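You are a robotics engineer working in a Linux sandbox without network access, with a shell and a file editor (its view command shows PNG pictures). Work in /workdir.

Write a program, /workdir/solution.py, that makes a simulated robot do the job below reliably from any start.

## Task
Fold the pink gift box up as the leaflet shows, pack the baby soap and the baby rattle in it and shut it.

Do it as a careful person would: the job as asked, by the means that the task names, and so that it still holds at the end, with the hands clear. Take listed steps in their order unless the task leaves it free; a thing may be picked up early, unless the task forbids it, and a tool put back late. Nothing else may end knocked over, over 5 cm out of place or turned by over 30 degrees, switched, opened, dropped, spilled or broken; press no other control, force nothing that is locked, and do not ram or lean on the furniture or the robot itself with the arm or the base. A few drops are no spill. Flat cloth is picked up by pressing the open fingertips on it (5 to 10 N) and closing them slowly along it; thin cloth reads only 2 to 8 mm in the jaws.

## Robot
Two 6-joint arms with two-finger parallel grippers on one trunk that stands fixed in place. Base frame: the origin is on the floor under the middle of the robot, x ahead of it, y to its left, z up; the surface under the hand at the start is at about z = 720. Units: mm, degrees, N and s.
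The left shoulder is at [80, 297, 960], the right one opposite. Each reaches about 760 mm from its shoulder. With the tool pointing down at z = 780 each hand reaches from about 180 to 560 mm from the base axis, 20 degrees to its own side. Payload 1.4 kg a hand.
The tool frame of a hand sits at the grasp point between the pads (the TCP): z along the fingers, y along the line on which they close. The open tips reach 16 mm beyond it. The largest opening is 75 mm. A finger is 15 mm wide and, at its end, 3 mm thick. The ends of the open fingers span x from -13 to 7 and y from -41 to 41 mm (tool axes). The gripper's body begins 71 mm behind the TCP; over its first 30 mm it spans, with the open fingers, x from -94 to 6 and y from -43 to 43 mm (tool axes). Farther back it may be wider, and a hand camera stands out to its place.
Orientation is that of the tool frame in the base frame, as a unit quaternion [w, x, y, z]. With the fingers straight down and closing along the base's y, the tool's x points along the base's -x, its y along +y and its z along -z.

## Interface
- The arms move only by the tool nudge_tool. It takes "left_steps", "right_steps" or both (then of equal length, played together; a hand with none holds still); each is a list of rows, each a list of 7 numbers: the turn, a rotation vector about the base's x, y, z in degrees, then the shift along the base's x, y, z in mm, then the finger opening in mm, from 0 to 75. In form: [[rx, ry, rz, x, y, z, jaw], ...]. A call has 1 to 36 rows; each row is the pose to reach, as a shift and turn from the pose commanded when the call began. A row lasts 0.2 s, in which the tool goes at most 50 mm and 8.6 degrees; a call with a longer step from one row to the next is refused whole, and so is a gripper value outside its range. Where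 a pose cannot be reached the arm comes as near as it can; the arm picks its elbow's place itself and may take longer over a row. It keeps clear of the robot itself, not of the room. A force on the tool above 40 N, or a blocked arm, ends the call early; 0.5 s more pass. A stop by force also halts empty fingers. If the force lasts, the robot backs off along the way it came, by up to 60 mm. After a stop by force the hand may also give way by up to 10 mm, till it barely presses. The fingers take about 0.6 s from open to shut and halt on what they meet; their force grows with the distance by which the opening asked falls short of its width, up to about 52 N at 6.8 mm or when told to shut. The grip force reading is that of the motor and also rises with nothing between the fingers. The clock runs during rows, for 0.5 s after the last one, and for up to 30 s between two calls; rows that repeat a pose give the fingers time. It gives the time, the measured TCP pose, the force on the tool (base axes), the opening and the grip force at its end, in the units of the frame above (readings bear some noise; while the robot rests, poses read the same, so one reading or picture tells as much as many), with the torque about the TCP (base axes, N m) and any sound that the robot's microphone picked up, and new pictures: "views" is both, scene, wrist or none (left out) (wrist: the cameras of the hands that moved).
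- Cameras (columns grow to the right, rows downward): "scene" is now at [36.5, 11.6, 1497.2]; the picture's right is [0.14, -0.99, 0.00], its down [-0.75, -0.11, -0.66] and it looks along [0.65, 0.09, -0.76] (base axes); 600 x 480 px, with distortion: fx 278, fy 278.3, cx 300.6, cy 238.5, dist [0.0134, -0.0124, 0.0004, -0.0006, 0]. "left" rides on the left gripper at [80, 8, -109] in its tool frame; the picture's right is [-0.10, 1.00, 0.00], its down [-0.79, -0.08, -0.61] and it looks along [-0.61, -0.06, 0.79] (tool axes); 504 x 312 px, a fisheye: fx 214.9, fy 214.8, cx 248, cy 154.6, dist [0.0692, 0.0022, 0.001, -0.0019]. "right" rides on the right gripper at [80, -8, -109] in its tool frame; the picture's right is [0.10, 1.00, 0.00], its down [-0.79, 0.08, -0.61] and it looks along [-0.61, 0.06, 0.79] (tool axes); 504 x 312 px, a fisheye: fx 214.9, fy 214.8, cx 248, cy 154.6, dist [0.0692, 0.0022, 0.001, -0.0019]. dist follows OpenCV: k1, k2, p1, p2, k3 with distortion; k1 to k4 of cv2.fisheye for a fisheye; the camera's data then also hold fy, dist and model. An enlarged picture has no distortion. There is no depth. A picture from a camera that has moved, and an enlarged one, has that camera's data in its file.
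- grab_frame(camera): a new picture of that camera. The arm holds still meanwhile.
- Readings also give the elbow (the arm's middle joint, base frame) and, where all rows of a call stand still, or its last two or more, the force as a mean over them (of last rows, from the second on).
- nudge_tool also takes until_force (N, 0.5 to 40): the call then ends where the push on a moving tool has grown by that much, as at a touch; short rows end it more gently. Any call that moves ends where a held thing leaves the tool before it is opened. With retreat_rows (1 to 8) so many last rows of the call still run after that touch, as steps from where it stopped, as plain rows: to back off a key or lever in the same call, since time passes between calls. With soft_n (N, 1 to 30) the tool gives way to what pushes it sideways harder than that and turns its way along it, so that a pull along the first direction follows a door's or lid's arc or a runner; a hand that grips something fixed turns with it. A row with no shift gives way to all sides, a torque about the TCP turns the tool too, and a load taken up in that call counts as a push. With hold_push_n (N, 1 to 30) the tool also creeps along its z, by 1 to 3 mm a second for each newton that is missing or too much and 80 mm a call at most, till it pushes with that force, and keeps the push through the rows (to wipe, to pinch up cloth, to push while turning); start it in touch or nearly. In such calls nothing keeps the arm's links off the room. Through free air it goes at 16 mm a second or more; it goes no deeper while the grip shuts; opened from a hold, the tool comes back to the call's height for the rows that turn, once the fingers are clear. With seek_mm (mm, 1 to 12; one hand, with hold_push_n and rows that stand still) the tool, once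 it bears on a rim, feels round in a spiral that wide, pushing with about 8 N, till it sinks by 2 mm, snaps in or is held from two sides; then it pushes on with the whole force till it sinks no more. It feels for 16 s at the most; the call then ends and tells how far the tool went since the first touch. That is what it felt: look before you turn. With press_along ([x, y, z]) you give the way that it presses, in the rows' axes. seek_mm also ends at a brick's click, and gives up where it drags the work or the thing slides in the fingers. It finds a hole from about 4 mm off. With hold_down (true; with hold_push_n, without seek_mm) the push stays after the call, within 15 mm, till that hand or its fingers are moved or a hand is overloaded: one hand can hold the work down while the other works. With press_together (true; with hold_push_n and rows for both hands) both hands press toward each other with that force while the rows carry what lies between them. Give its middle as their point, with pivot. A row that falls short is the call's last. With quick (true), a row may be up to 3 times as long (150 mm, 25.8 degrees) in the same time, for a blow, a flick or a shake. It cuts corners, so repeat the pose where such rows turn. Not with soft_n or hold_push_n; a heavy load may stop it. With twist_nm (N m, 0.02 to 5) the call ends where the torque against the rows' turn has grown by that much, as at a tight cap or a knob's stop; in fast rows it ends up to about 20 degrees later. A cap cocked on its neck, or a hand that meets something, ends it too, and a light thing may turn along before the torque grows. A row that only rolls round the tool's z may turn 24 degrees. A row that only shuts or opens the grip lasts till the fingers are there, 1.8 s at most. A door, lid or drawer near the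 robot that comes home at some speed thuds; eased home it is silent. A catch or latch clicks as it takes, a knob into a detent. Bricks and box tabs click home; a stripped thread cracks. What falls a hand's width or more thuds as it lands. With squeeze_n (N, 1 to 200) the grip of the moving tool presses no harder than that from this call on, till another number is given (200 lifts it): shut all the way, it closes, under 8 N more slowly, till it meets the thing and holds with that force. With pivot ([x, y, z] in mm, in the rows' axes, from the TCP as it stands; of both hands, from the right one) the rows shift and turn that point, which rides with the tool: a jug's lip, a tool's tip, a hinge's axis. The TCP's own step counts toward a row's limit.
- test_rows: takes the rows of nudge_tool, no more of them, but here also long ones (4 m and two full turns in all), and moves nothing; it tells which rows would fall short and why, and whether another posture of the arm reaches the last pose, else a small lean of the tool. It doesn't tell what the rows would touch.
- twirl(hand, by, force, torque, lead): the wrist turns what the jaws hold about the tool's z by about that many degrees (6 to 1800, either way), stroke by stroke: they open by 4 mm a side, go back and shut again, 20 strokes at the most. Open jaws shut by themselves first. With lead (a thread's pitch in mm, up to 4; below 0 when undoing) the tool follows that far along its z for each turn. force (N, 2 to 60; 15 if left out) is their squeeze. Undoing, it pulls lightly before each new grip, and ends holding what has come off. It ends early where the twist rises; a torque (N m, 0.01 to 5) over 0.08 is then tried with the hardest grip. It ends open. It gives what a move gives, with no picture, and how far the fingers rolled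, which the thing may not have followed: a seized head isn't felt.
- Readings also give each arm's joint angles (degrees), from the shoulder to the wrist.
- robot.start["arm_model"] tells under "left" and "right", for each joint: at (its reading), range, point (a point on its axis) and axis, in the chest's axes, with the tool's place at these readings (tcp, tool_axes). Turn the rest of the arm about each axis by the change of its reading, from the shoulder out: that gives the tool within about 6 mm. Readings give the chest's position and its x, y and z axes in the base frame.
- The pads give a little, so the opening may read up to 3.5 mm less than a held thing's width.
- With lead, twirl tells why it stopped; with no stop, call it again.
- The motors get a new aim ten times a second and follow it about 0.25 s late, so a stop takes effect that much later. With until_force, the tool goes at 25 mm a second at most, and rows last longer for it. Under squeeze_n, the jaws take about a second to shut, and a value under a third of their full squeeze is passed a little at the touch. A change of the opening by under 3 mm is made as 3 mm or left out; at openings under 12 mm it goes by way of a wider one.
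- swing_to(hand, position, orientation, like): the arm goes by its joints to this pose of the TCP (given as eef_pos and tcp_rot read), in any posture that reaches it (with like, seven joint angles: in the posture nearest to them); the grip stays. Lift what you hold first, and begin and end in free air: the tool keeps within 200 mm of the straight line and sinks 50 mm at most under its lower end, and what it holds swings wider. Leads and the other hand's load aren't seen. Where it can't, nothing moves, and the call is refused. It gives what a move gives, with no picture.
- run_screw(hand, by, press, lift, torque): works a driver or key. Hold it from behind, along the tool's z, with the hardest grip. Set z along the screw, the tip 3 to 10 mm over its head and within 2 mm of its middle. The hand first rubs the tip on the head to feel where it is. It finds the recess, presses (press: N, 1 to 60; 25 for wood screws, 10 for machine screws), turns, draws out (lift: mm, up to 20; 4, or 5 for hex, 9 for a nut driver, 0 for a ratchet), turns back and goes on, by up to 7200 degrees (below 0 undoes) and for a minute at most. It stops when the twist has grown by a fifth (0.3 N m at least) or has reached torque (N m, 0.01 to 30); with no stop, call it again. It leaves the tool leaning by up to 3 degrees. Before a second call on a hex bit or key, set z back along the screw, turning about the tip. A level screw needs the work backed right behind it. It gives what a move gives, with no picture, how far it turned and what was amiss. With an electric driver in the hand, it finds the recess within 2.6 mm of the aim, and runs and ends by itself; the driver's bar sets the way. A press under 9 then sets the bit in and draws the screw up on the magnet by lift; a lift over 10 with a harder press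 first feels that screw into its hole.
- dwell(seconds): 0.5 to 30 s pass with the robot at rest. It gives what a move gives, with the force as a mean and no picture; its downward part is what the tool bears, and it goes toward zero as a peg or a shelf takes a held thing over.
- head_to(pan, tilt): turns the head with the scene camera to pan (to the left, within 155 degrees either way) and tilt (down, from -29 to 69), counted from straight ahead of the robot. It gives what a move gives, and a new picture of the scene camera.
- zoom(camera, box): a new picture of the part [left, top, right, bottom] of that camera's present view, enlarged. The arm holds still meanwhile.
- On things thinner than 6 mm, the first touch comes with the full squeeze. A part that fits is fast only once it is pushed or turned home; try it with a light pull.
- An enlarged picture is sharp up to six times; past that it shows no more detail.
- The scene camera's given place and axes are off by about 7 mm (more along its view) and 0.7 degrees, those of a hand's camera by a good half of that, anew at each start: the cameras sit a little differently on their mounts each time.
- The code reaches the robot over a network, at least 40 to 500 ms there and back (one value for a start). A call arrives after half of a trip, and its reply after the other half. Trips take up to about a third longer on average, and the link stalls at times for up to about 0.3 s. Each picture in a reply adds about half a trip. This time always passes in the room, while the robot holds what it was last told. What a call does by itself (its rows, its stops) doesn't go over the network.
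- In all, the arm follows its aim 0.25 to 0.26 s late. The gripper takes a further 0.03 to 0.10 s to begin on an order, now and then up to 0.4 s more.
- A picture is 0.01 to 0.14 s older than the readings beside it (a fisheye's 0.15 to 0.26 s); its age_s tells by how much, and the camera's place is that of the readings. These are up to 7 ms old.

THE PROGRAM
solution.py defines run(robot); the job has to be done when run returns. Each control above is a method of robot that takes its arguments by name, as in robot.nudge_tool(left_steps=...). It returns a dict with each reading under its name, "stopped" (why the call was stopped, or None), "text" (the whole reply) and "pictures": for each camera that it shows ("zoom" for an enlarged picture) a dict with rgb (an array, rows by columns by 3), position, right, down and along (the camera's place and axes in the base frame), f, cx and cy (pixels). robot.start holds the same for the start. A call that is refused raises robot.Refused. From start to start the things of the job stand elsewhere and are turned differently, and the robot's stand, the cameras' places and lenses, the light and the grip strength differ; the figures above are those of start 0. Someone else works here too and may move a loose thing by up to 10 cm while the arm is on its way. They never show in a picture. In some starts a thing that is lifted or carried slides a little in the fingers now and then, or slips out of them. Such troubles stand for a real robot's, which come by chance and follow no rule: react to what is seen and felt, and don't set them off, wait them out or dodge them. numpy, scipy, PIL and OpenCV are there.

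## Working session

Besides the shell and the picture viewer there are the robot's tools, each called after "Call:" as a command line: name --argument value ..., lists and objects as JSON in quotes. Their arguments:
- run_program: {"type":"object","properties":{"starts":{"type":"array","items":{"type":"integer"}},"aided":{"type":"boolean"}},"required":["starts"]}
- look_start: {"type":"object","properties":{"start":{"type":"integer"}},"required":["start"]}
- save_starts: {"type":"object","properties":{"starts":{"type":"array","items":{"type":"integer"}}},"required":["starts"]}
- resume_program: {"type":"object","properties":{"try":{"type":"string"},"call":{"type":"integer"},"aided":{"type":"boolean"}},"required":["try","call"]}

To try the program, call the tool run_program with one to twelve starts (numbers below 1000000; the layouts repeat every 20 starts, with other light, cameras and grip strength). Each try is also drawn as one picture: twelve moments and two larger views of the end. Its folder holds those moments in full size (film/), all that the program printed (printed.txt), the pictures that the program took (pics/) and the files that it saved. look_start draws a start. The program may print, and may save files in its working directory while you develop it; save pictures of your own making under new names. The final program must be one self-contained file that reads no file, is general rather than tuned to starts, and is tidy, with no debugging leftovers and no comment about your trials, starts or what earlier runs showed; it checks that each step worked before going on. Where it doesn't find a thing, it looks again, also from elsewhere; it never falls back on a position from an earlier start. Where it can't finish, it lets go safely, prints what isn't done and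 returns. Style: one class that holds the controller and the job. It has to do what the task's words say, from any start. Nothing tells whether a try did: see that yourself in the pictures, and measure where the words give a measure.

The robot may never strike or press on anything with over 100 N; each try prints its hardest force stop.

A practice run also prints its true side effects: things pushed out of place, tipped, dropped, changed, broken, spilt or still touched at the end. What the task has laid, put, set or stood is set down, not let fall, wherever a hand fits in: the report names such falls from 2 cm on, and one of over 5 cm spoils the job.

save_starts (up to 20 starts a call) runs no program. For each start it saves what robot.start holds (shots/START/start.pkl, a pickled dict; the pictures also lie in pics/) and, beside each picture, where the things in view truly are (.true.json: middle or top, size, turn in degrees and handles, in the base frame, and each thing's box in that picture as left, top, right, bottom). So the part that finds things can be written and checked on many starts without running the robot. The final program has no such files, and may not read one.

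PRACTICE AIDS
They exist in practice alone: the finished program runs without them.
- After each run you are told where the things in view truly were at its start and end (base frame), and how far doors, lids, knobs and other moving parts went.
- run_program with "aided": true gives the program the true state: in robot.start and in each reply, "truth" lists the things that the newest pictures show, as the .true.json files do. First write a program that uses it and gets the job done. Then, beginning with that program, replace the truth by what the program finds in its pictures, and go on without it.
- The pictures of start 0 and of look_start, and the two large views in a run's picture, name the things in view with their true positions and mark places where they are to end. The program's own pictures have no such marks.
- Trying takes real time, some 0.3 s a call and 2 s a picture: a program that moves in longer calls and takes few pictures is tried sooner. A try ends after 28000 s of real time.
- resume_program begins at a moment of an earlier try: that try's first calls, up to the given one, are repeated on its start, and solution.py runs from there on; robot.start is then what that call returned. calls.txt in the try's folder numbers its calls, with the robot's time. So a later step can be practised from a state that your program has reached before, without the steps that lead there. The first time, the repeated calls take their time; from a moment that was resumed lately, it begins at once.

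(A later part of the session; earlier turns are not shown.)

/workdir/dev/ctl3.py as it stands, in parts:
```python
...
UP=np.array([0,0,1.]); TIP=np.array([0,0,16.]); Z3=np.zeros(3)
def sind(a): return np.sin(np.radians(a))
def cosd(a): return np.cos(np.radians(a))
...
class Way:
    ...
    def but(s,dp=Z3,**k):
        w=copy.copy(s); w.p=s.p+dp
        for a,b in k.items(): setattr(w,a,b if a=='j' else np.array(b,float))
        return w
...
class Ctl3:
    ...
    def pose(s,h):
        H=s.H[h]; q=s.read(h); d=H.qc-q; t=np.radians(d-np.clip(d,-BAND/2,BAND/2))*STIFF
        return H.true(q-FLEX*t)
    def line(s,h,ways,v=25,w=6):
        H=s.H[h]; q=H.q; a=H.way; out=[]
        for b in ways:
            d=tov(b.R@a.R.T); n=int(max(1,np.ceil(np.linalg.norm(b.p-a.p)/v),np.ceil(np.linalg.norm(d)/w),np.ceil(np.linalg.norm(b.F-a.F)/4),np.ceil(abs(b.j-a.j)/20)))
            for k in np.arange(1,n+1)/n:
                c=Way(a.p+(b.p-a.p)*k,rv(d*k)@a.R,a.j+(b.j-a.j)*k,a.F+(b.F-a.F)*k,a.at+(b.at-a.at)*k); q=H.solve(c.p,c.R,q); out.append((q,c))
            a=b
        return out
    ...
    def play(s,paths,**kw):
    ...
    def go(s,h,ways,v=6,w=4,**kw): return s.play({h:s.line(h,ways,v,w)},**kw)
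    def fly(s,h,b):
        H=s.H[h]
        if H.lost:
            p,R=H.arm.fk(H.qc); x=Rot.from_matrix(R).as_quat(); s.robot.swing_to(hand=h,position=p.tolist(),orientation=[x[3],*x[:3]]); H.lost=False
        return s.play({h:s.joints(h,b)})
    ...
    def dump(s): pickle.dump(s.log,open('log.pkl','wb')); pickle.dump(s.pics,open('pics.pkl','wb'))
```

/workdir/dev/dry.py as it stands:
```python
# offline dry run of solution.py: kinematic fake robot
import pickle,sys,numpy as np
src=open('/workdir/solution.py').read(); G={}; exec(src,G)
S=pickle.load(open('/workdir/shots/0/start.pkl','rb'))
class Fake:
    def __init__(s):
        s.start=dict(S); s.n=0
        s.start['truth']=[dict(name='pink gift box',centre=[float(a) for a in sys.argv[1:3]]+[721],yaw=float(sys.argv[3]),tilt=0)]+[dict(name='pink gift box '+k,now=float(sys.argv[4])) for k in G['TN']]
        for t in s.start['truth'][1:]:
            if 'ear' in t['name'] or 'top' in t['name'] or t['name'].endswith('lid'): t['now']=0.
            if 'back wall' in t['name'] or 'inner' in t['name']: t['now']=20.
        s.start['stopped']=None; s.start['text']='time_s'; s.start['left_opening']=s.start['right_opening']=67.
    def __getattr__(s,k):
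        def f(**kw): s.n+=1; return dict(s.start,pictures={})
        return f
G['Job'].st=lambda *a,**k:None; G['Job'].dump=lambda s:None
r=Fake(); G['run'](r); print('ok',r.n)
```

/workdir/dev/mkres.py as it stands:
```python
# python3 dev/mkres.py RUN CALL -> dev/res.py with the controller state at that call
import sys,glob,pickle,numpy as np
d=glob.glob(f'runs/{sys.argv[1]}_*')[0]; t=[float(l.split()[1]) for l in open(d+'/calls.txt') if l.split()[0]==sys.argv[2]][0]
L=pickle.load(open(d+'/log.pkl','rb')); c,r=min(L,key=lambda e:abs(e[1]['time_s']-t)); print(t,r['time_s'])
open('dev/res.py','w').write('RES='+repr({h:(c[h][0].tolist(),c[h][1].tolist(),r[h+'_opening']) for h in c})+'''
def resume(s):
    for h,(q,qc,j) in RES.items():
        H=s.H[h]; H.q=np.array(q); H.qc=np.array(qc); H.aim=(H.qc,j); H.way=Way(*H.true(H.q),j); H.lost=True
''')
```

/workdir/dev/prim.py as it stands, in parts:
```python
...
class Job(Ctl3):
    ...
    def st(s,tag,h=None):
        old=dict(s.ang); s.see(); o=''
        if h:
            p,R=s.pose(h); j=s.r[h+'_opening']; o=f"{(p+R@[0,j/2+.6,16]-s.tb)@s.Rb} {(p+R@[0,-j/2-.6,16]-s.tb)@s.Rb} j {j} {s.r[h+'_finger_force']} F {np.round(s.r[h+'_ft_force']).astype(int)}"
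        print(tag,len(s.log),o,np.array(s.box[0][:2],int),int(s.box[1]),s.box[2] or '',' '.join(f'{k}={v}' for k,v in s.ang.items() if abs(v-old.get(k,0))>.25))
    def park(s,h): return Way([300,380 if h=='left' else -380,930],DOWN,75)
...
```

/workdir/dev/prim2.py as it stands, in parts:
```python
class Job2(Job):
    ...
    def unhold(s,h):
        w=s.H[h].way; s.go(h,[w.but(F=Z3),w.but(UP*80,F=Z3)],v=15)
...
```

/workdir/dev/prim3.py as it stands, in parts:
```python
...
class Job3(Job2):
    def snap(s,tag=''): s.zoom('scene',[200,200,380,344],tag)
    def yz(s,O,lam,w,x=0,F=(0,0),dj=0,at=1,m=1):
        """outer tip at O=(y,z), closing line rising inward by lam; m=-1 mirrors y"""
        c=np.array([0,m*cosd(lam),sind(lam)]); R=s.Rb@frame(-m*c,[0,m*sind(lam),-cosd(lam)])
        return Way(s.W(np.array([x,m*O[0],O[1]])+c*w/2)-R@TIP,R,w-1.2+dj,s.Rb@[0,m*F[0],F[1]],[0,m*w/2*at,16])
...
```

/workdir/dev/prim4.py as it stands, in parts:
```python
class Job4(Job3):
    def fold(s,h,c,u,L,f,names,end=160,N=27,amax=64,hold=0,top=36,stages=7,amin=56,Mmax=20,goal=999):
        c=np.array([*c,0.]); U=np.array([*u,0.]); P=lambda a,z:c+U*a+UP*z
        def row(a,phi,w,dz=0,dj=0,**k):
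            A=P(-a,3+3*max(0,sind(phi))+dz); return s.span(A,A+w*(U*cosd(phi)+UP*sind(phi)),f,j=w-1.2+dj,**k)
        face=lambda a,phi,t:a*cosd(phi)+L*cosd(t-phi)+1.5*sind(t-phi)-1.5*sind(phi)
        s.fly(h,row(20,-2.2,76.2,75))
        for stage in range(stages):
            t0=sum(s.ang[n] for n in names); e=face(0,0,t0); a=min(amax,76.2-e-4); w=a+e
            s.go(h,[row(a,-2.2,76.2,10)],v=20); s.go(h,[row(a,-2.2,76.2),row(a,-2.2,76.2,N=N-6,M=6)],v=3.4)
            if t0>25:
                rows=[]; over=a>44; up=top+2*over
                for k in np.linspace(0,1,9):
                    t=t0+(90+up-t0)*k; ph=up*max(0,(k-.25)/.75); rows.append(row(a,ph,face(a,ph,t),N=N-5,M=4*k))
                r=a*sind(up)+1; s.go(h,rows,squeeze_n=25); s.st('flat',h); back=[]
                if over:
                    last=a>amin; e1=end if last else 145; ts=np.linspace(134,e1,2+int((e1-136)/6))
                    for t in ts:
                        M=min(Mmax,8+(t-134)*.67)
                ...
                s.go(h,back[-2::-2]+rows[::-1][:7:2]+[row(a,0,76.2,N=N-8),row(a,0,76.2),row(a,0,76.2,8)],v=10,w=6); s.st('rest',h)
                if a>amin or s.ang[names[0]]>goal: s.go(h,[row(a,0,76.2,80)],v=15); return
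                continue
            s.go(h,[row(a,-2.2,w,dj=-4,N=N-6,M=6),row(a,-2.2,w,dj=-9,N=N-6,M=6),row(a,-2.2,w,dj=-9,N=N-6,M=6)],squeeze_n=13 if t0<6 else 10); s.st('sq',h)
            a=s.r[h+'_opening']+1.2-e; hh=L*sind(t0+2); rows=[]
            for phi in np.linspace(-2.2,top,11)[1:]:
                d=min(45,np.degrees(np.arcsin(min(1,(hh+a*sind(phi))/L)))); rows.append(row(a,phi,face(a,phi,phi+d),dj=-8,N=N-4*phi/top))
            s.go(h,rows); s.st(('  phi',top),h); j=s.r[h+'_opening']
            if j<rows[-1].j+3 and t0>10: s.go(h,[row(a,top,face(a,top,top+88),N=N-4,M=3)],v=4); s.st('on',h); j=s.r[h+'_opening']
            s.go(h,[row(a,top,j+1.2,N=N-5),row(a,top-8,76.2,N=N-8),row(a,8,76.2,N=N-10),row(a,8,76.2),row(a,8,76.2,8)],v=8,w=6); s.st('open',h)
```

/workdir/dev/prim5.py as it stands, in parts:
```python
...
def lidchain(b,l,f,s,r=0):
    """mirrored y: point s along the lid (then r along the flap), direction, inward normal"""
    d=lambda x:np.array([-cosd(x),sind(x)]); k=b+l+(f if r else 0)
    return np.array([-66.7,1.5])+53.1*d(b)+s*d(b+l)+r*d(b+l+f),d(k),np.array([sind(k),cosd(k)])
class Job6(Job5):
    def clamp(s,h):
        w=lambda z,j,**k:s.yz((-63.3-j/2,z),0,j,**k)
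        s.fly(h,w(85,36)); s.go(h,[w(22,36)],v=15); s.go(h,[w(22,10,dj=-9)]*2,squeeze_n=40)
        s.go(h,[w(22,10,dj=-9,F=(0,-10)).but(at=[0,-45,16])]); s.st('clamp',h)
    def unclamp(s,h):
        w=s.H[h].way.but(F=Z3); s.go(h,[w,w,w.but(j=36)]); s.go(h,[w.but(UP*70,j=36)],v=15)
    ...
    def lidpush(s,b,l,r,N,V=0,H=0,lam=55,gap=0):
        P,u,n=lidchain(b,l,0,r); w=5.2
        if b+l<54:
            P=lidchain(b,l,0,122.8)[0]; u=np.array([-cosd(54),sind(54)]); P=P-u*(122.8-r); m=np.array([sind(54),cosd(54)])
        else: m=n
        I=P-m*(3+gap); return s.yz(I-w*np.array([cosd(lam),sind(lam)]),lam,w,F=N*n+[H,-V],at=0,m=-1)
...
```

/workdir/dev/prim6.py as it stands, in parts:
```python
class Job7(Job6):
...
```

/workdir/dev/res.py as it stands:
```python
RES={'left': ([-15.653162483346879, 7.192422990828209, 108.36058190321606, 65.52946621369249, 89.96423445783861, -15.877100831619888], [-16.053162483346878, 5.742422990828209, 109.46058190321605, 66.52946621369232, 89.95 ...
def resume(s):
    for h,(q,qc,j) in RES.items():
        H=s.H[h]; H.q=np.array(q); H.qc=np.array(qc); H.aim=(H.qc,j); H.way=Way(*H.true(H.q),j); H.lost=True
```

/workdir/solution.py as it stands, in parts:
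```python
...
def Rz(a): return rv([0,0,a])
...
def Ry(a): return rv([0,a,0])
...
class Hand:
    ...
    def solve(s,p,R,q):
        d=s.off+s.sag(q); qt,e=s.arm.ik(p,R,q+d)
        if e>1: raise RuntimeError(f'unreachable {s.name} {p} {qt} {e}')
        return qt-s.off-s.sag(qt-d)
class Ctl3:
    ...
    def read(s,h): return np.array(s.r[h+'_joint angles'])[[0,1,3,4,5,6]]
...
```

Call:
resume_program --try "034_start0" --call 225 --aided true

```text
start 0: the program ran to its end; ended at 699 s after 45 calls; force stops 0; side effects: none; picture: runs/035_start0/film.png
truly, at the start (base frame, mm): pink gift box middle [429.0, 115.0, 721.0], turned 178.0 degrees; baby soap middle [547.0, 313.0, 729.0], turned 113.0 degrees; pink gift box inside top [429.0, 113.0, 723.0], turned 178.0 degrees; baby rattle middle [533.0, -309.0, 729.0], turned 130.0 degrees; pink gift box inner wall middle [434.0, 268.0, 721.0], turned to -0.0 degrees (shut 90.0, open 0.0); pink gift box wall top middle [433.0, 238.0, 721.0], turned to -0.0 degrees (shut 90.0, open 0.0); pink gift box front wall middle [432.0, 208.0, 721.0], turned to -0.0 degrees (shut 90.0, open 0.0); pink gift box right front ear middle [319.0, 211.0, 721.0], turned to -0.0 degrees (shut 90.0, open 0.0); pink gift box left front ear middle [545.0, 204.0, 721.0], turned to -0.0 degrees (shut 90.0, open 0.0); pink gift box right side middle [316.0, 119.0, 721.0], turned to -0.0 degrees (shut 90.0, open 0.0); pink gift box left side middle [542.0, 112.0, 721.0], turned to -0.0 degrees (shut 90.0, open 0.0); pink gift box back wall middle [426.0, 22.0, 721.0], turned to -0.0 degrees (shut 90.0, open 0.0); pink gift box right back ear middle [313.0, 26.0, 721.0], turned to 0.0 degrees (shut 90.0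, open 0.0); pink gift box left back ear middle [539.0, 19.0, 721.0], turned to 0.0 degrees (shut 90.0, open 0.0); pink gift box lid middle [423.0, -66.0, 721.0], turned to -0.0 degrees (shut 90.0, open 0.0); pink gift box right lid wing middle [321.0, -66.0, 721.0], turned to 0.0 degrees (shut 90.0, open 0.0)
truly, at the end (base frame, mm): pink gift box middle [371.0, 49.0, 721.0], turned -173.0 degrees; baby soap middle [547.0, 313.0, 729.0], turned 113.0 degrees; pink gift box inside top [371.0, 47.0, 723.0], turned -173.0 degrees; baby rattle middle [533.0, -309.0, 729.0], turned 130.0 degrees; pink gift box lid flap middle [393.0, -124.0, 859.0], turned to 97.7 degrees (shut 90.0, open 0.0); pink gift box right lid wing middle [308.0, -97.0, 818.0], turned to 92.1 degrees (shut 90.0, open 0.0); pink gift box wall top middle [363.0, 112.0, 775.0], turned to 84.4 degrees (shut 90.0, open 0.0); pink gift box lid middle [390.0, -98.0, 802.0], turned to 0.5 degrees (shut 90.0, open 0.0); pink gift box front wall middle [363.0, 115.0, 748.0], turned to 89.5 degrees (shut 90.0, open 0.0); pink gift box right front ear middle [306.0, 105.0, 748.0], turned to 89.6 degrees (shut 90.0, open 0.0); pink gift box inner wall middle [364.0, 108.0, 749.0], turned to 94.8 degrees (shut 90.0, open 0.0); pink gift box left lid wing middle [468.0, -76.0, 818.0], turned to 95.0 degrees (shut 90.0, open 0.0); pink gift box right side middle [285.0, 38.0, 748.0], turned to 89.6 degrees (shut 90.0, open 0.0); screwdriver middle [680.0, -419.0, 731.0], turned 84.0 degrees; pink gift box left side middle [457.0, 60.0, 748.0], turned to 89.8 degrees (shut 90.0, open 0.0); pink gift box right back ear middle [322.0, -22.0, 748.0], turned to 88.4 degrees (shut 90.0, open 0.0)
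truly, parts that move: pink gift box inner wall turns from 90 (shut) to 0 (open) degrees: -0 at the start, -0 to 97 on the way, 94.8 at the end; pink gift box wall top turns from 90 (shut) to 0 (open) degrees: -0 at the start, -0 to 84.4 on the way, 84.4 at the end; pink gift box front wall turns from 90 (shut) to 0 (open) degrees: -0 at the start, -0 to 90.5 on the way, 89.5 at the end; pink gift box right front ear turns from 90 (shut) to 0 (open) degrees: -0 at the start, -0 to 90.9 on the way, 89.6 at the end; pink gift box left front ear turns from 90 (shut) to 0 (open) degrees: -0 at the start, -0 to -0 on the way, -0 at the end; pink gift box right side turns from 90 (shut) to 0 (open) degrees: -0 at the start, -0 to 89.8 on the way, 89.6 at the end; pink gift box left side turns from 90 (shut) to 0 (open) degrees: -0 at the start, -0 to 90 on the way, 89.8 at the end; pink gift box back wall turns from 90 (shut) to 0 (open) degrees: -0 at the start, -0.1 to 91 on the way, 44.4 at the end
start 0  [362  57] 172  
clamp 4 [  2.1 -67.5  18.9] [  2.1 -57.3  18.9] j 9.0 36.9 F [ 1 -1 13] [361  56] 172  top=83.5 inner=97.0 earBR=87.9 earBL=86.1
gripped 6 [  2.9 239.3  16.6] [  2.8 242.7  17.4] j 2.3 27.7 F [0 1 3] [361  56] 172  front=90.0
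lifted 7 [  2.2 193.5 125.3] [  2.2 196.5 127.1] j 2.3 27.7 F [-4 -4 -2] [362  56] 172 1 flap=78.8 earFR=89.9 top=84.2 front=90.4 inner=96.3 lid=11.4
rest 8 [ -3.  191.   94.2] [ -2.9 222.5 108.8] j 33.5 0.1 F [ 0  0 -3] [361  56] 172  flap=97.7 earFR=89.6 front=89.8 lid=-0.9
under 11 [  6.1 236.4   8.2] [  6.1 239.8   3.4] j 4.7 0.1 F [ 2 -2 -3] [361  56] 172  
55 12 [ -1.  151.9 118.6] [ -1.2 155.2 113.7] j 4.7 0.0 F [ 0 -2 -4] [361  56] 172  earFR=89.9 front=90.4 lid=10.6 back=48.2
up 13 [  1.1  56.4 139.9] [  1.1  59.8 135.1] j 4.7 0.1 F [-3 -2  2] [361  56] 172  front=90.1 lid=9.5 back=88.8 earBL=89.5
rest 14 [  4.6 185.4  83. ] [  4.7 188.8  78.2] j 4.7 0.2 F [-2  1  2] [361  56] 172  lid=0.7 back=43.9 earBR=88.6
stop 19 [   4.5 -112.4    3. ] [  3.5 -70.5  46.2] j 58.9 0.0 F [-3  2 18] [361  56] 172  top=84.0 front=89.5 inner=95.1
up 21 [  3.7  60.6 110.5] [  3.7  64.1 105.7] j 4.7 0.0 F [-3 -3  2] [362  48] 172 15 lid=3.0 back=78.0 earBR=88.9 earBL=88.9
('lid', 30) 22 [ 0.4 43.8 96.5] [ 0.5 47.9 92.3] j 4.7 0.0 F [-5 -8  3] [361  47] 172 21 earFR=90.0 front=90.5 lid=1.8 back=90.5 earBR=90.0 earBL=90.0
('lid', 50) 23 [ 3.3 65.  61.1] [ 3.4 69.5 58. ] j 4.3 0.0 F [ -5 -10   2] [360  57] 170 4 earBR=91.2 earBL=91.2
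('lid', 68) 24 [ 6.5 69.5 43.6] [ 6.7 74.1 41.4] j 3.9 0.0 F [ -6 -17   9] [359  60] 169  earFR=90.9 lid=1.2 back=90.8 earBR=100.5 earBL=100.5
('lid', 82) 25 [ 9.7 70.1 27.5] [ 9.9 74.9 25.7] j 3.9 0.0 F [ -4 -14   6] [359  60] 168  lid=0.6 earBR=105.3 earBL=105.3
('lid', 90) 26 [10.6 70.  26.8] [10.8 74.8 25.1] j 3.9 0.0 F [ -5 -17  11] [359  60] 168  earBR=105.0 earBL=105.0
NOTE ['the right forearm leant on something, up to 8 N']
press 27 [ 9.9 69.9  3.2] [10.1 75.6  1.5] j 4.7 0.0 F [-2 -6  6] [358  60] 169  earFR=90.0 lid=9.2 back=90.5 earBR=90.3 earBL=90.2
NOTE ['the right forearm leant on something, up to 5 N']
off 28 [  6.3  53.8 100.7] [ 6.2 58.7 99.1] j 3.9 0.1 F [ -4 -12   2] [351  49] 166 42 earFR=90.3 lid=1.6 back=61.6 earBR=89.0 earBL=87.9
wait 28  [352  50] 166 43 earFR=90.9
end 31  [371  49] -173  earFR=89.6 front=89.5 lid=0.5 earBR=88.4
```

```bash
cd /workdir
grep -n "zoom\|dwell" runs/035_start0/calls.txt | tail -12; python3 - <<'E'
import pickle
L=pickle.load(open('runs/035_start0/log.pkl','rb'))
print([ (i+1,l[1]['time_s']) for i,l in enumerate(L)][12:20])
E
sed -n '238,250p' runs/035_start0/calls.txt
cat >> dev/prim6.py <<'E'
    def backstop(s,h):
        w=s.yz((-69,45.5),62,14,at=-1); out=s.Rb@[0,-1,0]
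        s.fly(h,w.but(UP*45+out*35)); s.go(h,[w.but(UP*6+out*20)],v=15); s.go(h,[w.but(UP*6),w.but(UP*6),w,w.but(F=-UP*22-out*4)],v=3); s.st('stop',h)
    def shut(s,h):
        b0=s.ang['back']; l=s.ang['lid']; r=72
        s.go(h,[s.lidpush(max(b0,54),l,r,0,gap=35),s.lidpush(max(b0,54),l,r,0)],v=12)
        s.go('left',[s.H['left'].way.but(F=s.Rb@[0,7,-22])])
        s.go(h,[s.lidpush(b,k,r,N) for b,k,N in ((65,5,1),(75,10,1.5),(85,16,2),(90,22,2.4))]); s.st('up',h); s.snap()
        for ls in ((30,40),(50,60),(68,),(75,),(82,),(90,)):
            s.go(h,[s.lidpush(90,k,r+(k-22)*.45,3,V=-2*cosd(k),H=2*sind(k),lam=55-k/4) for k in ls]); s.st(('lid',ls[-1]),h); s.snap()
        s.go(h,[s.lidpush(90,90,103,18,H=2,lam=32)]); s.st('press',h)
        s.go(h,[s.lidpush(90,90,103,0,lam=32),s.lidpush(90,90,103,0,lam=32).but(UP*70)],v=10); s.st('off',h); s.snap()
E
cat > dev/e17.py <<'E'
def run(robot):
    s=Job7(robot)
    try: job(s,robot)
    finally: s.dump()
def job(s,robot):
    def rest(tag): s.fly('right',s.park('right')); s.fly('left',s.park('left')); s.snap(); s.st(tag)
    resume(s); s.st('start')
    s.backstop('left'); s.shut('right'); s.r=s.robot.dwell(seconds=5); s.st('wait'); s.unhold('left'); rest('end')
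E
```

```text
235:235 625.4 s zoom
242:242 644.9 s zoom
243:243 650.7 s dwell
252:252 670.2 s zoom
254:254 672.1 s zoom
256:256 673.9 s zoom
258:258 676.1 s zoom
260:260 677.8 s zoom
262:262 679.2 s zoom
265:265 684.0 s zoom
266:266 689.8 s dwell
270:270 699.1 s zoom
[(13, 644.8), (14, 654.2), (15, 656.5), (16, 658.3), (17, 661.0), (18, 662.5), (19, 664.6), (20, 666.5)]
238 634.0 s nudge_tool
239 636.9 s nudge_tool
240 641.5 s nudge_tool
241 644.8 s nudge_tool
242 644.9 s zoom
243 650.7 s dwell
244 654.2 s nudge_tool
245 656.5 s nudge_tool
246 658.3 s nudge_tool
247 661.0 s nudge_tool
248 662.5 s nudge_tool
249 664.6 s nudge_tool
250 666.5 s nudge_tool
```

```bash
cd /workdir && python3 dev/mkres.py 035 246 && ./b.sh dev/base.py dev/st0.py dev/ctl3.py dev/aid.py dev/prim.py dev/prim2.py dev/prim3.py dev/prim4.py dev/prim5.py dev/prim6.py dev/res.py dev/e17.py; python3 dev/dry.py 362 57 172 103 2>&1 | tail -3
```

```text
658.3 658.3
ok 29
```

Call:
resume_program --try "035_start0" --call 246 --aided true

```text
start 0: the program ran to its end; ended at 707 s after 29 calls; force stops 0; side effects: none; picture: runs/036_start0/film.png
truly, at the start (base frame, mm): pink gift box middle [429.0, 115.0, 721.0], turned 178.0 degrees; baby soap middle [547.0, 313.0, 729.0], turned 113.0 degrees; pink gift box inside top [429.0, 113.0, 723.0], turned 178.0 degrees; baby rattle middle [533.0, -309.0, 729.0], turned 130.0 degrees; pink gift box inner wall middle [434.0, 268.0, 721.0], turned to -0.0 degrees (shut 90.0, open 0.0); pink gift box wall top middle [433.0, 238.0, 721.0], turned to -0.0 degrees (shut 90.0, open 0.0); pink gift box front wall middle [432.0, 208.0, 721.0], turned to -0.0 degrees (shut 90.0, open 0.0); pink gift box right front ear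 middle [319.0, 211.0, 721.0], turned to -0.0 degrees (shut 90.0, open 0.0); pink gift box left front ear middle [545.0, 204.0, 721.0], turned to -0.0 degrees (shut 90.0, open 0.0); pink gift box right side middle [316.0, 119.0, 721.0], turned to -0.0 degrees (shut 90.0, open 0.0); pink gift box left side middle [542.0, 112.0, 721.0], turned to -0.0 degrees (shut 90.0, open 0.0); pink gift box back wall middle [426.0, 22.0, 721.0], turned to -0.0 degrees (shut 90.0, open 0.0); pink gift box right back ear middle [313.0, 26.0, 721.0], turned to 0.0 degrees (shut 90.0, open 0.0); pink gift box left back ear middle [539.0, 19.0, 721.0], turned to 0.0 degrees (shut 90.0, open 0.0); pink gift box lid middle [423.0, -66.0, 721.0], turned to -0.0 degrees (shut 90.0, open 0.0); pink gift box right lid wing middle [321.0, -66.0, 721.0], turned to 0.0 degrees (shut 90.0, open 0.0)
truly, at the end (base frame, mm): pink gift box middle [365.0, 54.0, 722.0], turned 172.0 degrees; baby soap middle [547.0, 313.0, 729.0], turned 113.0 degrees; pink gift box inside top [365.0, 53.0, 723.0], turned 172.0 degrees; baby rattle middle [533.0, -309.0, 729.0], turned 130.0 degrees; pink gift box right front ear middle [317.0, 125.0, 748.0], turned to 89.6 degrees (shut 90.0, open 0.0); pink gift box wall top middle [374.0, 117.0, 774.0], turned to 94.0 degrees (shut 90.0, open 0.0); pink gift box lid flap middle [349.0, -66.0, 877.0], turned to 98.2 degrees (shut 90.0, open 0.0); pink gift box front wall middle [374.0, 121.0, 748.0], turned to 89.5 degrees (shut 90.0, open 0.0); pink gift box inner wall middle [373.0, 113.0, 748.0], turned to 85.3 degrees (shut 90.0, open 0.0); pink gift box lid middle [348.0, -70.0, 815.0], turned to 32.3 degrees (shut 90.0, open 0.0); pink gift box right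 lid wing middle [270.0, -41.0, 824.0], turned to 92.2 degrees (shut 90.0, open 0.0); pink gift box left lid wing middle [430.0, -63.0, 823.0], turned to 95.1 degrees (shut 90.0, open 0.0); pink gift box right side middle [279.0, 66.0, 748.0], turned to 89.8 degrees (shut 90.0, open 0.0); screwdriver middle [680.0, -419.0, 731.0], turned 84.0 degrees; pink gift box back wall middle [354.0, -32.0, 739.0], turned to 40.5 degrees (shut 90.0, open 0.0); pink gift box left side middle [451.0, 43.0, 748.0], turned to 90.0 degrees (shut 90.0, open 0.0)
truly, parts that move: pink gift box inner wall turns from 90 (shut) to 0 (open) degrees: -0 at the start, -0 to 97 on the way, 85.3 at the end; pink gift box wall top turns from 90 (shut) to 0 (open) degrees: -0 at the start, -0 to 94.1 on the way, 94 at the end; pink gift box front wall turns from 90 (shut) to 0 (open) degrees: -0 at the start, -0 to 90.6 on the way, 89.5 at the end; pink gift box right front ear turns from 90 (shut) to 0 (open) degrees: -0 at the start, -0 to 90.9 on the way, 89.6 at the end; pink gift box left front ear turns from 90 (shut) to 0 (open) degrees: -0 at the start, -0 to -0 on the way, -0 at the end; pink gift box right side turns from 90 (shut) to 0 (open) degrees: -0 at the start, -0 to 89.8 on the way, 89.8 at the end; pink gift box left side turns from 90 (shut) to 0 (open) degrees: -0 at the start, -0 to 90 on the way, 90 at the end; pink gift box back wall turns from 90 (shut) to 0 (open) degrees: -0 at the start, -0 to 91.1 on the way, 40.5 at the end
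start 0  [361  56] 172  
stop 3 [  3.9 -66.5  45.5] [  3.6 -59.8  58.8] j 13.7 9.7 F [-3  3 26] [361  56] 172  top=91.6 inner=87.6 front=90.5 earFR=90.1
up 6 [  1.3  44.4 119.6] [  1.4  47.9 114.8] j 4.7 0.2 F [-3 -4  2] [361  56] 172  top=93.5 lid=18.4 inner=85.7 earFR=90.9 back=90.5 earBR=90.0 earBL=90.0
('lid', 40) 7 [ -1.9  10.  124.5] [ -2.   14.  120.1] j 4.7 0.0 F [-5 -5  2] [361  56] 172  lid=38.1
('lid', 60) 8 [ -0.9 -14.8 103. ] [ -1.  -10.4  99.2] j 4.7 0.5 F [-4 -4  2] [361  56] 172  lid=59.5
('lid', 68) 9 [ -0.5 -21.8  91.5] [ -0.6 -17.2  87.8] j 4.7 0.4 F [-4 -6  1] [361  56] 172  lid=67.9
('lid', 75) 10 [ -0.4 -22.9  91. ] [ -0.4 -18.2  87.4] j 4.7 0.4 F [ -5 -10   7] [361  56] 172  top=93.9 lid=68.3 inner=85.3
('lid', 82) 11 [ -0.8 -23.5  91.2] [ -0.7 -18.3  87.6] j 5.1 0.7 F [ -6 -14  14] [361  56] 172  earBL=91.1
('lid', 90) 12 [  0.5 -24.4  91.1] [  0.7 -19.1  87.6] j 5.1 0.9 F [ -7 -18  20] [361  56] 172  earBL=97.6
press 13 [  1.1 -23.7  87.5] [  1.3 -19.1  84.5] j 4.3 0.0 F [ -5 -16  31] [361  56] 172  lid=67.7 back=91.1 earBL=105.1
off 14 [ -1.2 -35.1 125.7] [ -1.2 -30.1 122.6] j 4.7 0.4 F [-1 -2 -3] [361  56] 172  lid=56.7 back=88.9 earBL=89.6
wait 14  [361  56] 172  back=88.4
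end 17  [365  54] 172  lid=32.3 front=89.5 earFR=89.6 back=40.5
```

```bash
cd /workdir
sed -n '247,262p' runs/036_start0/calls.txt
```

```text
247 659.2 s swing_to
248 662.7 s nudge_tool
249 664.0 s nudge_tool
250 667.9 s nudge_tool
251 669.6 s nudge_tool
252 670.5 s nudge_tool
253 675.0 s nudge_tool
254 675.2 s zoom
255 677.2 s nudge_tool
256 677.4 s zoom
257 679.4 s nudge_tool
258 679.5 s zoom
259 680.9 s nudge_tool
260 681.1 s zoom
261 682.2 s nudge_tool
262 682.4 s zoom
```

```bash
cd /workdir && python3 dev/mkres.py 036 257 && cat > dev/e18.py <<'E'
def run(robot):
    s=Job7(robot)
    try: job(s,robot)
    finally: s.dump()
def job(s,robot):
    def rest(tag): s.fly('right',s.park('right')); s.fly('left',s.park('left')); s.snap(); s.st(tag)
    resume(s); s.st('start'); L,R='left','right'
    def both(a,b): s.play({L:s.line(L,a,5,4),R:s.line(R,b,5,4)})
    def lid(k,V,H,r=90): return s.lidpush(90,k,r,0,V=V,H=H,lam=55-k/4)
    def tk(y,z,F=0): return s.yz(np.array([y,z])-28*np.array([cosd(52),sind(52)]),52,28,F=(F,0),at=-1)
    s.go(R,[lid(61,3,.5)]); w=s.H[L].way; s.go(L,[w.but(F=s.Rb@[0,4,-12]),w,w.but(UP*8+s.Rb@[0,-10,0]),tk(-75,80)]); s.st('off',L); s.snap()
    both([tk(-60,76,1),tk(-52,74,5),tk(-52,74,5)],[lid(62,3,1),lid(63,4,4)]); s.st('pushed',L); s.snap()
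    both([tk(-53,68,4),tk(-53,63,3),tk(-53,63,3)],[lid(68,6,3),lid(74,7,2)]); s.st('down',L); s.snap()
    both([tk(-60,63,0),tk(-90,75)],[lid(75,4,0)]); s.st('in',R); s.snap()
    s.go(R,[lid(82,4,1,95)]); s.st('82',R)
    s.go(R,[lid(90,5,1,100)]); s.st('90',R); s.snap()
    s.go(R,[lid(90,20,1,100)]); s.st('press',R)
    s.go(R,[lid(90,0,0,100),lid(90,0,0,100).but(UP*70)],v=10); s.st('off',R); s.snap()
    s.r=robot.dwell(seconds=10); s.st('wait'); rest('end')
E
./b.sh dev/base.py dev/st0.py dev/ctl3.py dev/aid.py dev/prim.py dev/prim2.py dev/prim3.py dev/prim4.py dev/prim5.py dev/prim6.py dev/res.py dev/e18.py; python3 dev/dry.py 362 57 172 103 2>&1 | tail -3
```

```text
679.4 679.4
ok 21
```

Call:
resume_program --try "036_start0" --call 257 --aided true

```text
start 0: the program ran to its end; ended at 718 s after 21 calls; force stops 0; side effects: none; picture: runs/037_start0/film.png
truly, at the start (base frame, mm): pink gift box middle [429.0, 115.0, 721.0], turned 178.0 degrees; baby soap middle [547.0, 313.0, 729.0], turned 113.0 degrees; pink gift box inside top [429.0, 113.0, 723.0], turned 178.0 degrees; baby rattle middle [533.0, -309.0, 729.0], turned 130.0 degrees; pink gift box inner wall middle [434.0, 268.0, 721.0], turned to -0.0 degrees (shut 90.0, open 0.0); pink gift box wall top middle [433.0, 238.0, 721.0], turned to -0.0 degrees (shut 90.0, open 0.0); pink gift box front wall middle [432.0, 208.0, 721.0], turned to -0.0 degrees (shut 90.0, open 0.0); pink gift box right front ear middle [319.0, 211.0, 721.0], turned to -0.0 degrees (shut 90.0, open 0.0); pink gift box left front ear middle [545.0, 204.0, 721.0], turned to -0.0 degrees (shut 90.0, open 0.0); pink gift box right side middle [316.0, 119.0, 721.0], turned to -0.0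 degrees (shut 90.0, open 0.0); pink gift box left side middle [542.0, 112.0, 721.0], turned to -0.0 degrees (shut 90.0, open 0.0); pink gift box back wall middle [426.0, 22.0, 721.0], turned to -0.0 degrees (shut 90.0, open 0.0); pink gift box right back ear middle [313.0, 26.0, 721.0], turned to 0.0 degrees (shut 90.0, open 0.0); pink gift box left back ear middle [539.0, 19.0, 721.0], turned to 0.0 degrees (shut 90.0, open 0.0); pink gift box lid middle [423.0, -66.0, 721.0], turned to -0.0 degrees (shut 90.0, open 0.0); pink gift box right lid wing middle [321.0, -66.0, 721.0], turned to 0.0 degrees (shut 90.0, open 0.0)
truly, at the end (base frame, mm): pink gift box middle [360.0, 48.0, 722.0], turned 172.0 degrees; baby soap middle [547.0, 313.0, 729.0], turned 113.0 degrees; pink gift box inside top [360.0, 47.0, 723.0], turned 172.0 degrees; baby rattle middle [533.0, -309.0, 729.0], turned 130.0 degrees; pink gift box wall top middle [368.0, 111.0, 774.0], turned to 93.5 degrees (shut 90.0, open 0.0); pink gift box right front ear middle [312.0, 119.0, 748.0], turned to 89.6 degrees (shut 90.0, open 0.0); pink gift box front wall middle [369.0, 114.0, 748.0], turned to 89.5 degrees (shut 90.0, open 0.0); pink gift box inner wall middle [368.0, 107.0, 748.0], turned to 85.7 degrees (shut 90.0, open 0.0); pink gift box lid middle [345.0, -59.0, 817.0], turned to 48.2 degrees (shut 90.0, open 0.0); pink gift box lid flap middle [348.0, -39.0, 874.0], turned to 102.6 degrees (shut 90.0, open 0.0); pink gift box right lid wing middle [267.0, -29.0, 821.0], turned to 92.1 degrees (shut 90.0, open 0.0); pink gift box right side middle [274.0, 60.0, 748.0], turned to 89.8 degrees (shut 90.0, open 0.0); pink gift box left lid wing middle [427.0, -51.0, 821.0], turned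 to 95.1 degrees (shut 90.0, open 0.0); pink gift box back wall middle [348.0, -38.0, 739.0], turned to 40.4 degrees (shut 90.0, open 0.0); screwdriver middle [680.0, -419.0, 731.0], turned 84.0 degrees; pink gift box right back ear middle [294.0, -7.0, 748.0], turned to 88.4 degrees (shut 90.0, open 0.0)
truly, parts that move: pink gift box inner wall turns from 90 (shut) to 0 (open) degrees: -0 at the start, -0 to 95.1 on the way, 85.7 at the end; pink gift box wall top turns from 90 (shut) to 0 (open) degrees: -0 at the start, -0 to 93.6 on the way, 93.5 at the end; pink gift box front wall turns from 90 (shut) to 0 (open) degrees: -0 at the start, -0 to 90.6 on the way, 89.5 at the end; pink gift box right front ear turns from 90 (shut) to 0 (open) degrees: -0 at the start, -0 to 90.9 on the way, 89.6 at the end; pink gift box left front ear turns from 90 (shut) to 0 (open) degrees: -0 at the start, -0 to -0 on the way, -0 at the end; pink gift box right side turns from 90 (shut) to 0 (open) degrees: -0 at the start, -0 to 89.8 on the way, 89.8 at the end; pink gift box left side turns from 90 (shut) to 0 (open) degrees: -0 at the start, -0 to 90 on the way, 90 at the end; pink gift box back wall turns from 90 (shut) to 0 (open) degrees: -0 at the start, -0 to 90.6 on the way, 40.4 at the end
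start 0  [361  56] 172  
off 2 [  3.2 -90.9  57.9] [  3.2 -73.9  80.2] j 26.9 0.0 F [ 4  1 -2] [361  56] 172  front=89.5 lid=62.8 earFR=89.6 earBR=90.0
pushed 3 [  4.3 -67.3  54.4] [  4.2 -50.5  77. ] j 26.9 0.1 F [ 4  2 -2] [359  49] 171  lid=68.9 flap=110.1
down 4 [ -5.  -71.6  44.4] [ -4.6 -55.   67.1] j 26.9 0.0 F [1 1 1] [356  38] 171  lid=90.2 flap=103.3 back=88.7 earBL=89.5
in 5 [  2.8 -12.5  64.7] [ 2.8 -7.6 61.4] j 4.7 0.0 F [ 3  3 -1] [354  36] 171  lid=88.8 flap=102.6 back=87.4 earBR=89.5
82 6 [  4.2 -18.   56.3] [  4.3 -13.   53.2] j 4.7 0.1 F [-4 -4  2] [354  36] 171  lid=92.0 back=90.5 earBR=90.0
90 7 [  3.4 -19.4  53.4] [  3.5 -14.4  50.4] j 4.7 0.0 F [-4 -6  8] [357  43] 172  lid=93.3
press 8 [  3.3 -19.9  53.1] [  3.4 -15.5  50.6] j 3.9 0.1 F [-4 -4 26] [357  43] 172  flap=103.0 earBR=91.4
off 9 [ -0.5 -28.  126.6] [ -0.5 -23.  123.4] j 4.7 0.1 F [-1  0 -3] [359  49] 172  lid=61.5 flap=102.6 back=82.8 earBL=89.2
wait 9  [359  49] 172  lid=61.0
end 11  [360  48] 172  lid=48.2 back=40.4
```

```bash
cd /workdir
python3 - <<'E'
import pickle
L=pickle.load(open('runs/034_start0/log.pkl','rb'))
print([ (i+1,l[1]['time_s']) for i,l in enumerate(L)][38:44])
E
sed -n '197,204p' runs/034_start0/calls.txt
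cat > dev/prim7.py <<'E'
class Job8(Job7):
    def raise_lid(s,h,lean=-26):
        f=s.ang['flap']
        def row(b,w,dz=0,F=0):
            lam=max(lean,90-b-f); P,u,n=lidchain(b,0,90-b-lam,122.8,22+dz); return s.yz(P-n*w/2,lam,w,F=F*lidchain(b,0,0,0)[2],at=0,m=-1)
        s.fly(h,row(0,35,60)); s.go(h,[row(0,35),row(0,2.4),row(0,2.4)],v=12,squeeze_n=25); s.st('gripped',h)
        s.go(h,[row(b,2.4,F=.7+b/90) for b in (10,20,30,40,50,60,70,80,88,88)],v=16,w=6); s.st('lifted',h); s.snap()
        s.r=s.robot.dwell(seconds=4)
        s.go(h,[row(b,2.4) for b in (75,60,44)]+[row(44,35),row(44,35,50)],v=16,w=6); s.st('rest',h)
    def backstop(s,h):
        w=s.yz((-71,45.5),62,14,at=-1); out=s.Rb@[0,-1,0]
        s.fly(h,w.but(UP*45+out*35)); s.go(h,[w.but(UP*6+out*20)],v=15); s.go(h,[w.but(UP*6),w.but(UP*6),w,w.but(F=-UP*22-out*4)],v=3); s.st('stop',h)
    def lidspan(s,b,l,r,N=0,T=0,at=-1,gap=0,lift=4):
        P,u,n=lidchain(b,l,0,r); lam=min(55,180-b-l-lift); I=P-n*(2+gap)
        return s.yz(I-76.2*np.array([cosd(lam),sind(lam)]),lam,76.2,F=N*n+T*u,at=at,m=-1)
    def shut(s):
        L,R='left','right'; l=s.ang['lid']; f0=s.ang['flap']
        def both(a,b): s.play({L:s.line(L,a,99,99),R:s.line(R,b,99,99)})
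        s.fly(R,s.lidspan(54,l,72,gap=45)); s.go(R,[s.lidspan(54,l,72)],v=12)
        s.go(L,[s.H[L].way.but(F=s.Rb@[0,7,-22])])
        s.go(R,[s.lidspan(b,k,72,N) for b,k,N in ((65,5,1),(75,10,1.5),(85,16,2),(90,22,2.4))]); s.st('up',R)
        s.go(R,[s.lidspan(90,k,72+(k-22)*.25,3,T=1) for k in (30,40,50,58)]); s.st('58',R)
        p,Q=s.pose(R); rear=(p+Q@[0,-38.1,16]-s.tb)@s.Rb; r0=(66.7-rear[1])*sind(58)+(rear[2]-54.7)*cosd(58); print('r0',r0)
        r=81+np.clip(11-r0,-5,15)
        s.go(R,[s.lidspan(90,61,r,3,T=1),s.lidspan(90,63,r,3,T=1,lift=0)]); s.st('63',R)
        pin=lambda l,k:s.lidspan(90,l,87,13+9*k,-4+3*k,.75,lift=0)
        s.go(R,[s.lidspan(90,63,r,8,0,.5,lift=0),pin(63,0)]); s.st('pinned',R); s.snap()
        def tuck(l,f,gap=0,dF=0):
            P,u,n=lidchain(90,l,f,122.8,31); P=P*[-1,1]; n=n*[-1,1]; u=u*[-1,1]; lam=np.clip(l+f-85,40,70); c=np.array([cosd(lam),sind(lam)])
            return s.yz(P-n*(2+gap)-2.6*c,lam,5.2,F=n*.24*np.clip(f-f0,0,.4*f+9),at=0)
        w=s.H[L].way; out=s.Rb@[0,-1,0]
        s.go(L,[w.but(F=s.Rb@[0,4,-12]),w.but(F=Z3),w.but(UP*12+out*45,F=Z3),w.but(UP*65+out*45,F=Z3),tuck(63,f0,20),tuck(63,f0,3)],v=12); s.st('ready',L); s.snap()
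        fs=np.linspace(f0,103,13)
        both([tuck(63,f) for f in fs[:7]],[pin(63,k) for k in np.linspace(0,.5,7)]); s.st('half',L)
        both([tuck(63,f) for f in fs[7:]],[pin(63,k) for k in np.linspace(.5,1,7)[1:]]); s.st('bent',L); s.st('',R); s.snap()
        ls=np.linspace(63,72,7)[1:]
        both([tuck(k,104.5) for k in ls],[pin(k,1-(k-63)/25) for k in ls]); s.st('down',L); s.snap()
        both([tuck(72,100,3).but(F=tuck(72,100).F*k) for k in (.7,.4,.1)]+[tuck(72,100,g).but(UP*g*.4,F=Z3) for g in (12,25,45)],[pin(72,k) for k in (.4,.2,0,0,0,0)]); s.st('in',R); s.snap()
        s.go(R,[pin(k,0).but(at=[0,0,16]) for k in (78,84,90)]); s.st('90',R)
        s.go(R,[s.lidspan(90,92,87,20,0,-.5,lift=0)]); s.st('press',R)
        s.go(R,[s.lidspan(90,90,87,lift=0),s.lidspan(90,90,87,lift=0,gap=70)],v=10); s.st('off',R); s.snap()
E
cat > dev/e19.py <<'E'
def run(robot):
    s=Job8(robot)
    try: job(s,robot)
    finally: s.dump()
def job(s,robot):
    def rest(tag): s.fly('right',s.park('right')); s.fly('left',s.park('left')); s.snap(); s.st(tag)
    resume(s); s.st('start')
    s.fold('right',(0,242.6),(0,1),43.6,1,['flap'],stages=2,on=False); s.go('right',[s.H['right'].way.but(UP*70)],v=15); rest('flap')
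    s.clamp('left'); s.raise_lid('right'); s.unclamp('left'); rest('open')
    s.backstop('left'); s.shut(); rest('end')
    for i in range(4): s.r=robot.dwell(seconds=10); s.st('wait')
E
sed -i 's/Mmax=20,goal=999)/Mmax=20,goal=999,on=True)/; s/if t0>25:/if t0>32:/; s/if j<rows\[-1\].j+3 and t0>10:/if on and j<rows[-1].j+3 and t0>10:/' dev/prim4.py
```

```text
[(39, 521.1), (40, 531.5), (41, 533.2), (42, 537.1), (43, 538.6), (44, 541.3)]
197 521.1 s nudge_tool
198 526.8 s dwell
199 531.5 s nudge_tool
200 533.2 s nudge_tool
201 537.1 s nudge_tool
202 538.6 s nudge_tool
203 541.3 s nudge_tool
204 547.4 s nudge_tool
```

```bash
cd /workdir && python3 dev/mkres.py 034 200 && ./b.sh dev/base.py dev/st0.py dev/ctl3.py dev/aid.py dev/prim.py dev/prim2.py dev/prim3.py dev/prim4.py dev/prim5.py dev/prim6.py dev/prim7.py dev/res.py dev/e19.py; python3 dev/dry.py 360 56 173 47 2>&1 | tail -5;  python3 dev/dry.py 375 40 180 47 2>&1 | tail -5
```

```text
533.2 533.2
  File "<string>", line 485, in raise_lid
  File "<string>", line 171, in go
  File "<string>", line 130, in line
  File "<string>", line 115, in solve
RuntimeError: unreachable right [343.9 -75.4 913.8] [ 39.5  43.   63.3  88.  103.6  48.3] 2.480488575393235
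  File "<string>", line 485, in raise_lid
  File "<string>", line 171, in go
  File "<string>", line 130, in line
  File "<string>", line 115, in solve
RuntimeError: unreachable right [375.  -81.3 917.4] [ 38.3  51.   48.8  88.  107.9  40.6] 38.11898943091549
```

```bash
cd /workdir && cat > dev/t11.py <<'E'
import pickle,numpy as np
G={}; exec(open('solution.py').read(),G); globals().update(G)
S=pickle.load(open('shots/0/start.pkl','rb'))
class F: pass
s=Job8.__new__(Job8); s.Rb=Rz(180); s.tb=np.array([375,40,720.])
H=Hand('right',S)
for pitch in (-30,-15,0,15,30):
    o=[]
    for b in (40,50,60,70,80,88):
        q=H.arm.at; best=None
        for lam in range(20,-60,-3):
            P,u,n=lidchain(b,0,90-b-lam,122.8,22); w=s.yz(P,lam,2.4,m=-1); R=w.R@Ry(pitch); p=w.p+w.R@TIP-R@TIP
            try: q=H.solve(p,R,q)
            except RuntimeError: break
            if abs(q[3])>84: break
            best=lam
        o.append(best)
    print(pitch,o)
E
python3 dev/t11.py
```

```text
-30 [-58, -55, -49, -43, -34, -31]
-15 [-49, -40, -34, -28, -22, -16]
0 [-31, -25, -16, -10, -4, -1]
15 [-10, -1, 8, 14, 17, 20]
30 [None, None, None, None, None, None]
```

```bash
cd /workdir && python3 - <<'E'
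s=open('dev/prim7.py').read()
s=s.replace("return s.yz(P-n*w/2,lam,w,F=F*lidchain(b,0,0,0)[2],at=0,m=-1)","w=s.yz(P-n*w/2,lam,w,F=F*lidchain(b,0,0,0)[2],at=0,m=-1); R=w.R@Ry(-27); return w.but((w.R-R)@TIP,R=R)")
open('dev/prim7.py','w').write(s)
E
./b.sh dev/base.py dev/st0.py dev/ctl3.py dev/aid.py dev/prim.py dev/prim2.py dev/prim3.py dev/prim4.py dev/prim5.py dev/prim6.py dev/prim7.py dev/res.py dev/e19.py; python3 dev/dry.py 360 56 173 47 2>&1 | tail -5;  python3 dev/dry.py 375 40 180 47 2>&1 | tail -5
```

```text
  File "<string>", line 485, in raise_lid
  File "<string>", line 171, in go
  File "<string>", line 130, in line
  File "<string>", line 115, in solve
RuntimeError: unreachable right [345.9   0.4 929.9] [ 55.6  49.   50.   88.  125.6  59.4] 14.662652808025948
r0 -272.7322095200358
ok 61
```

```bash
cd /workdir && sed -i 's/lean=-26/lean=-20/; s/Ry(-27)/Ry(-32)/' dev/prim7.py && ./b.sh dev/base.py dev/st0.py dev/ctl3.py dev/aid.py dev/prim.py dev/prim2.py dev/prim3.py dev/prim4.py dev/prim5.py dev/prim6.py dev/prim7.py dev/res.py dev/e19.py; python3 dev/dry.py 360 56 172 47 2>&1 | tail -3
```

```text
r0 -293.5173649056583
ok 61
```

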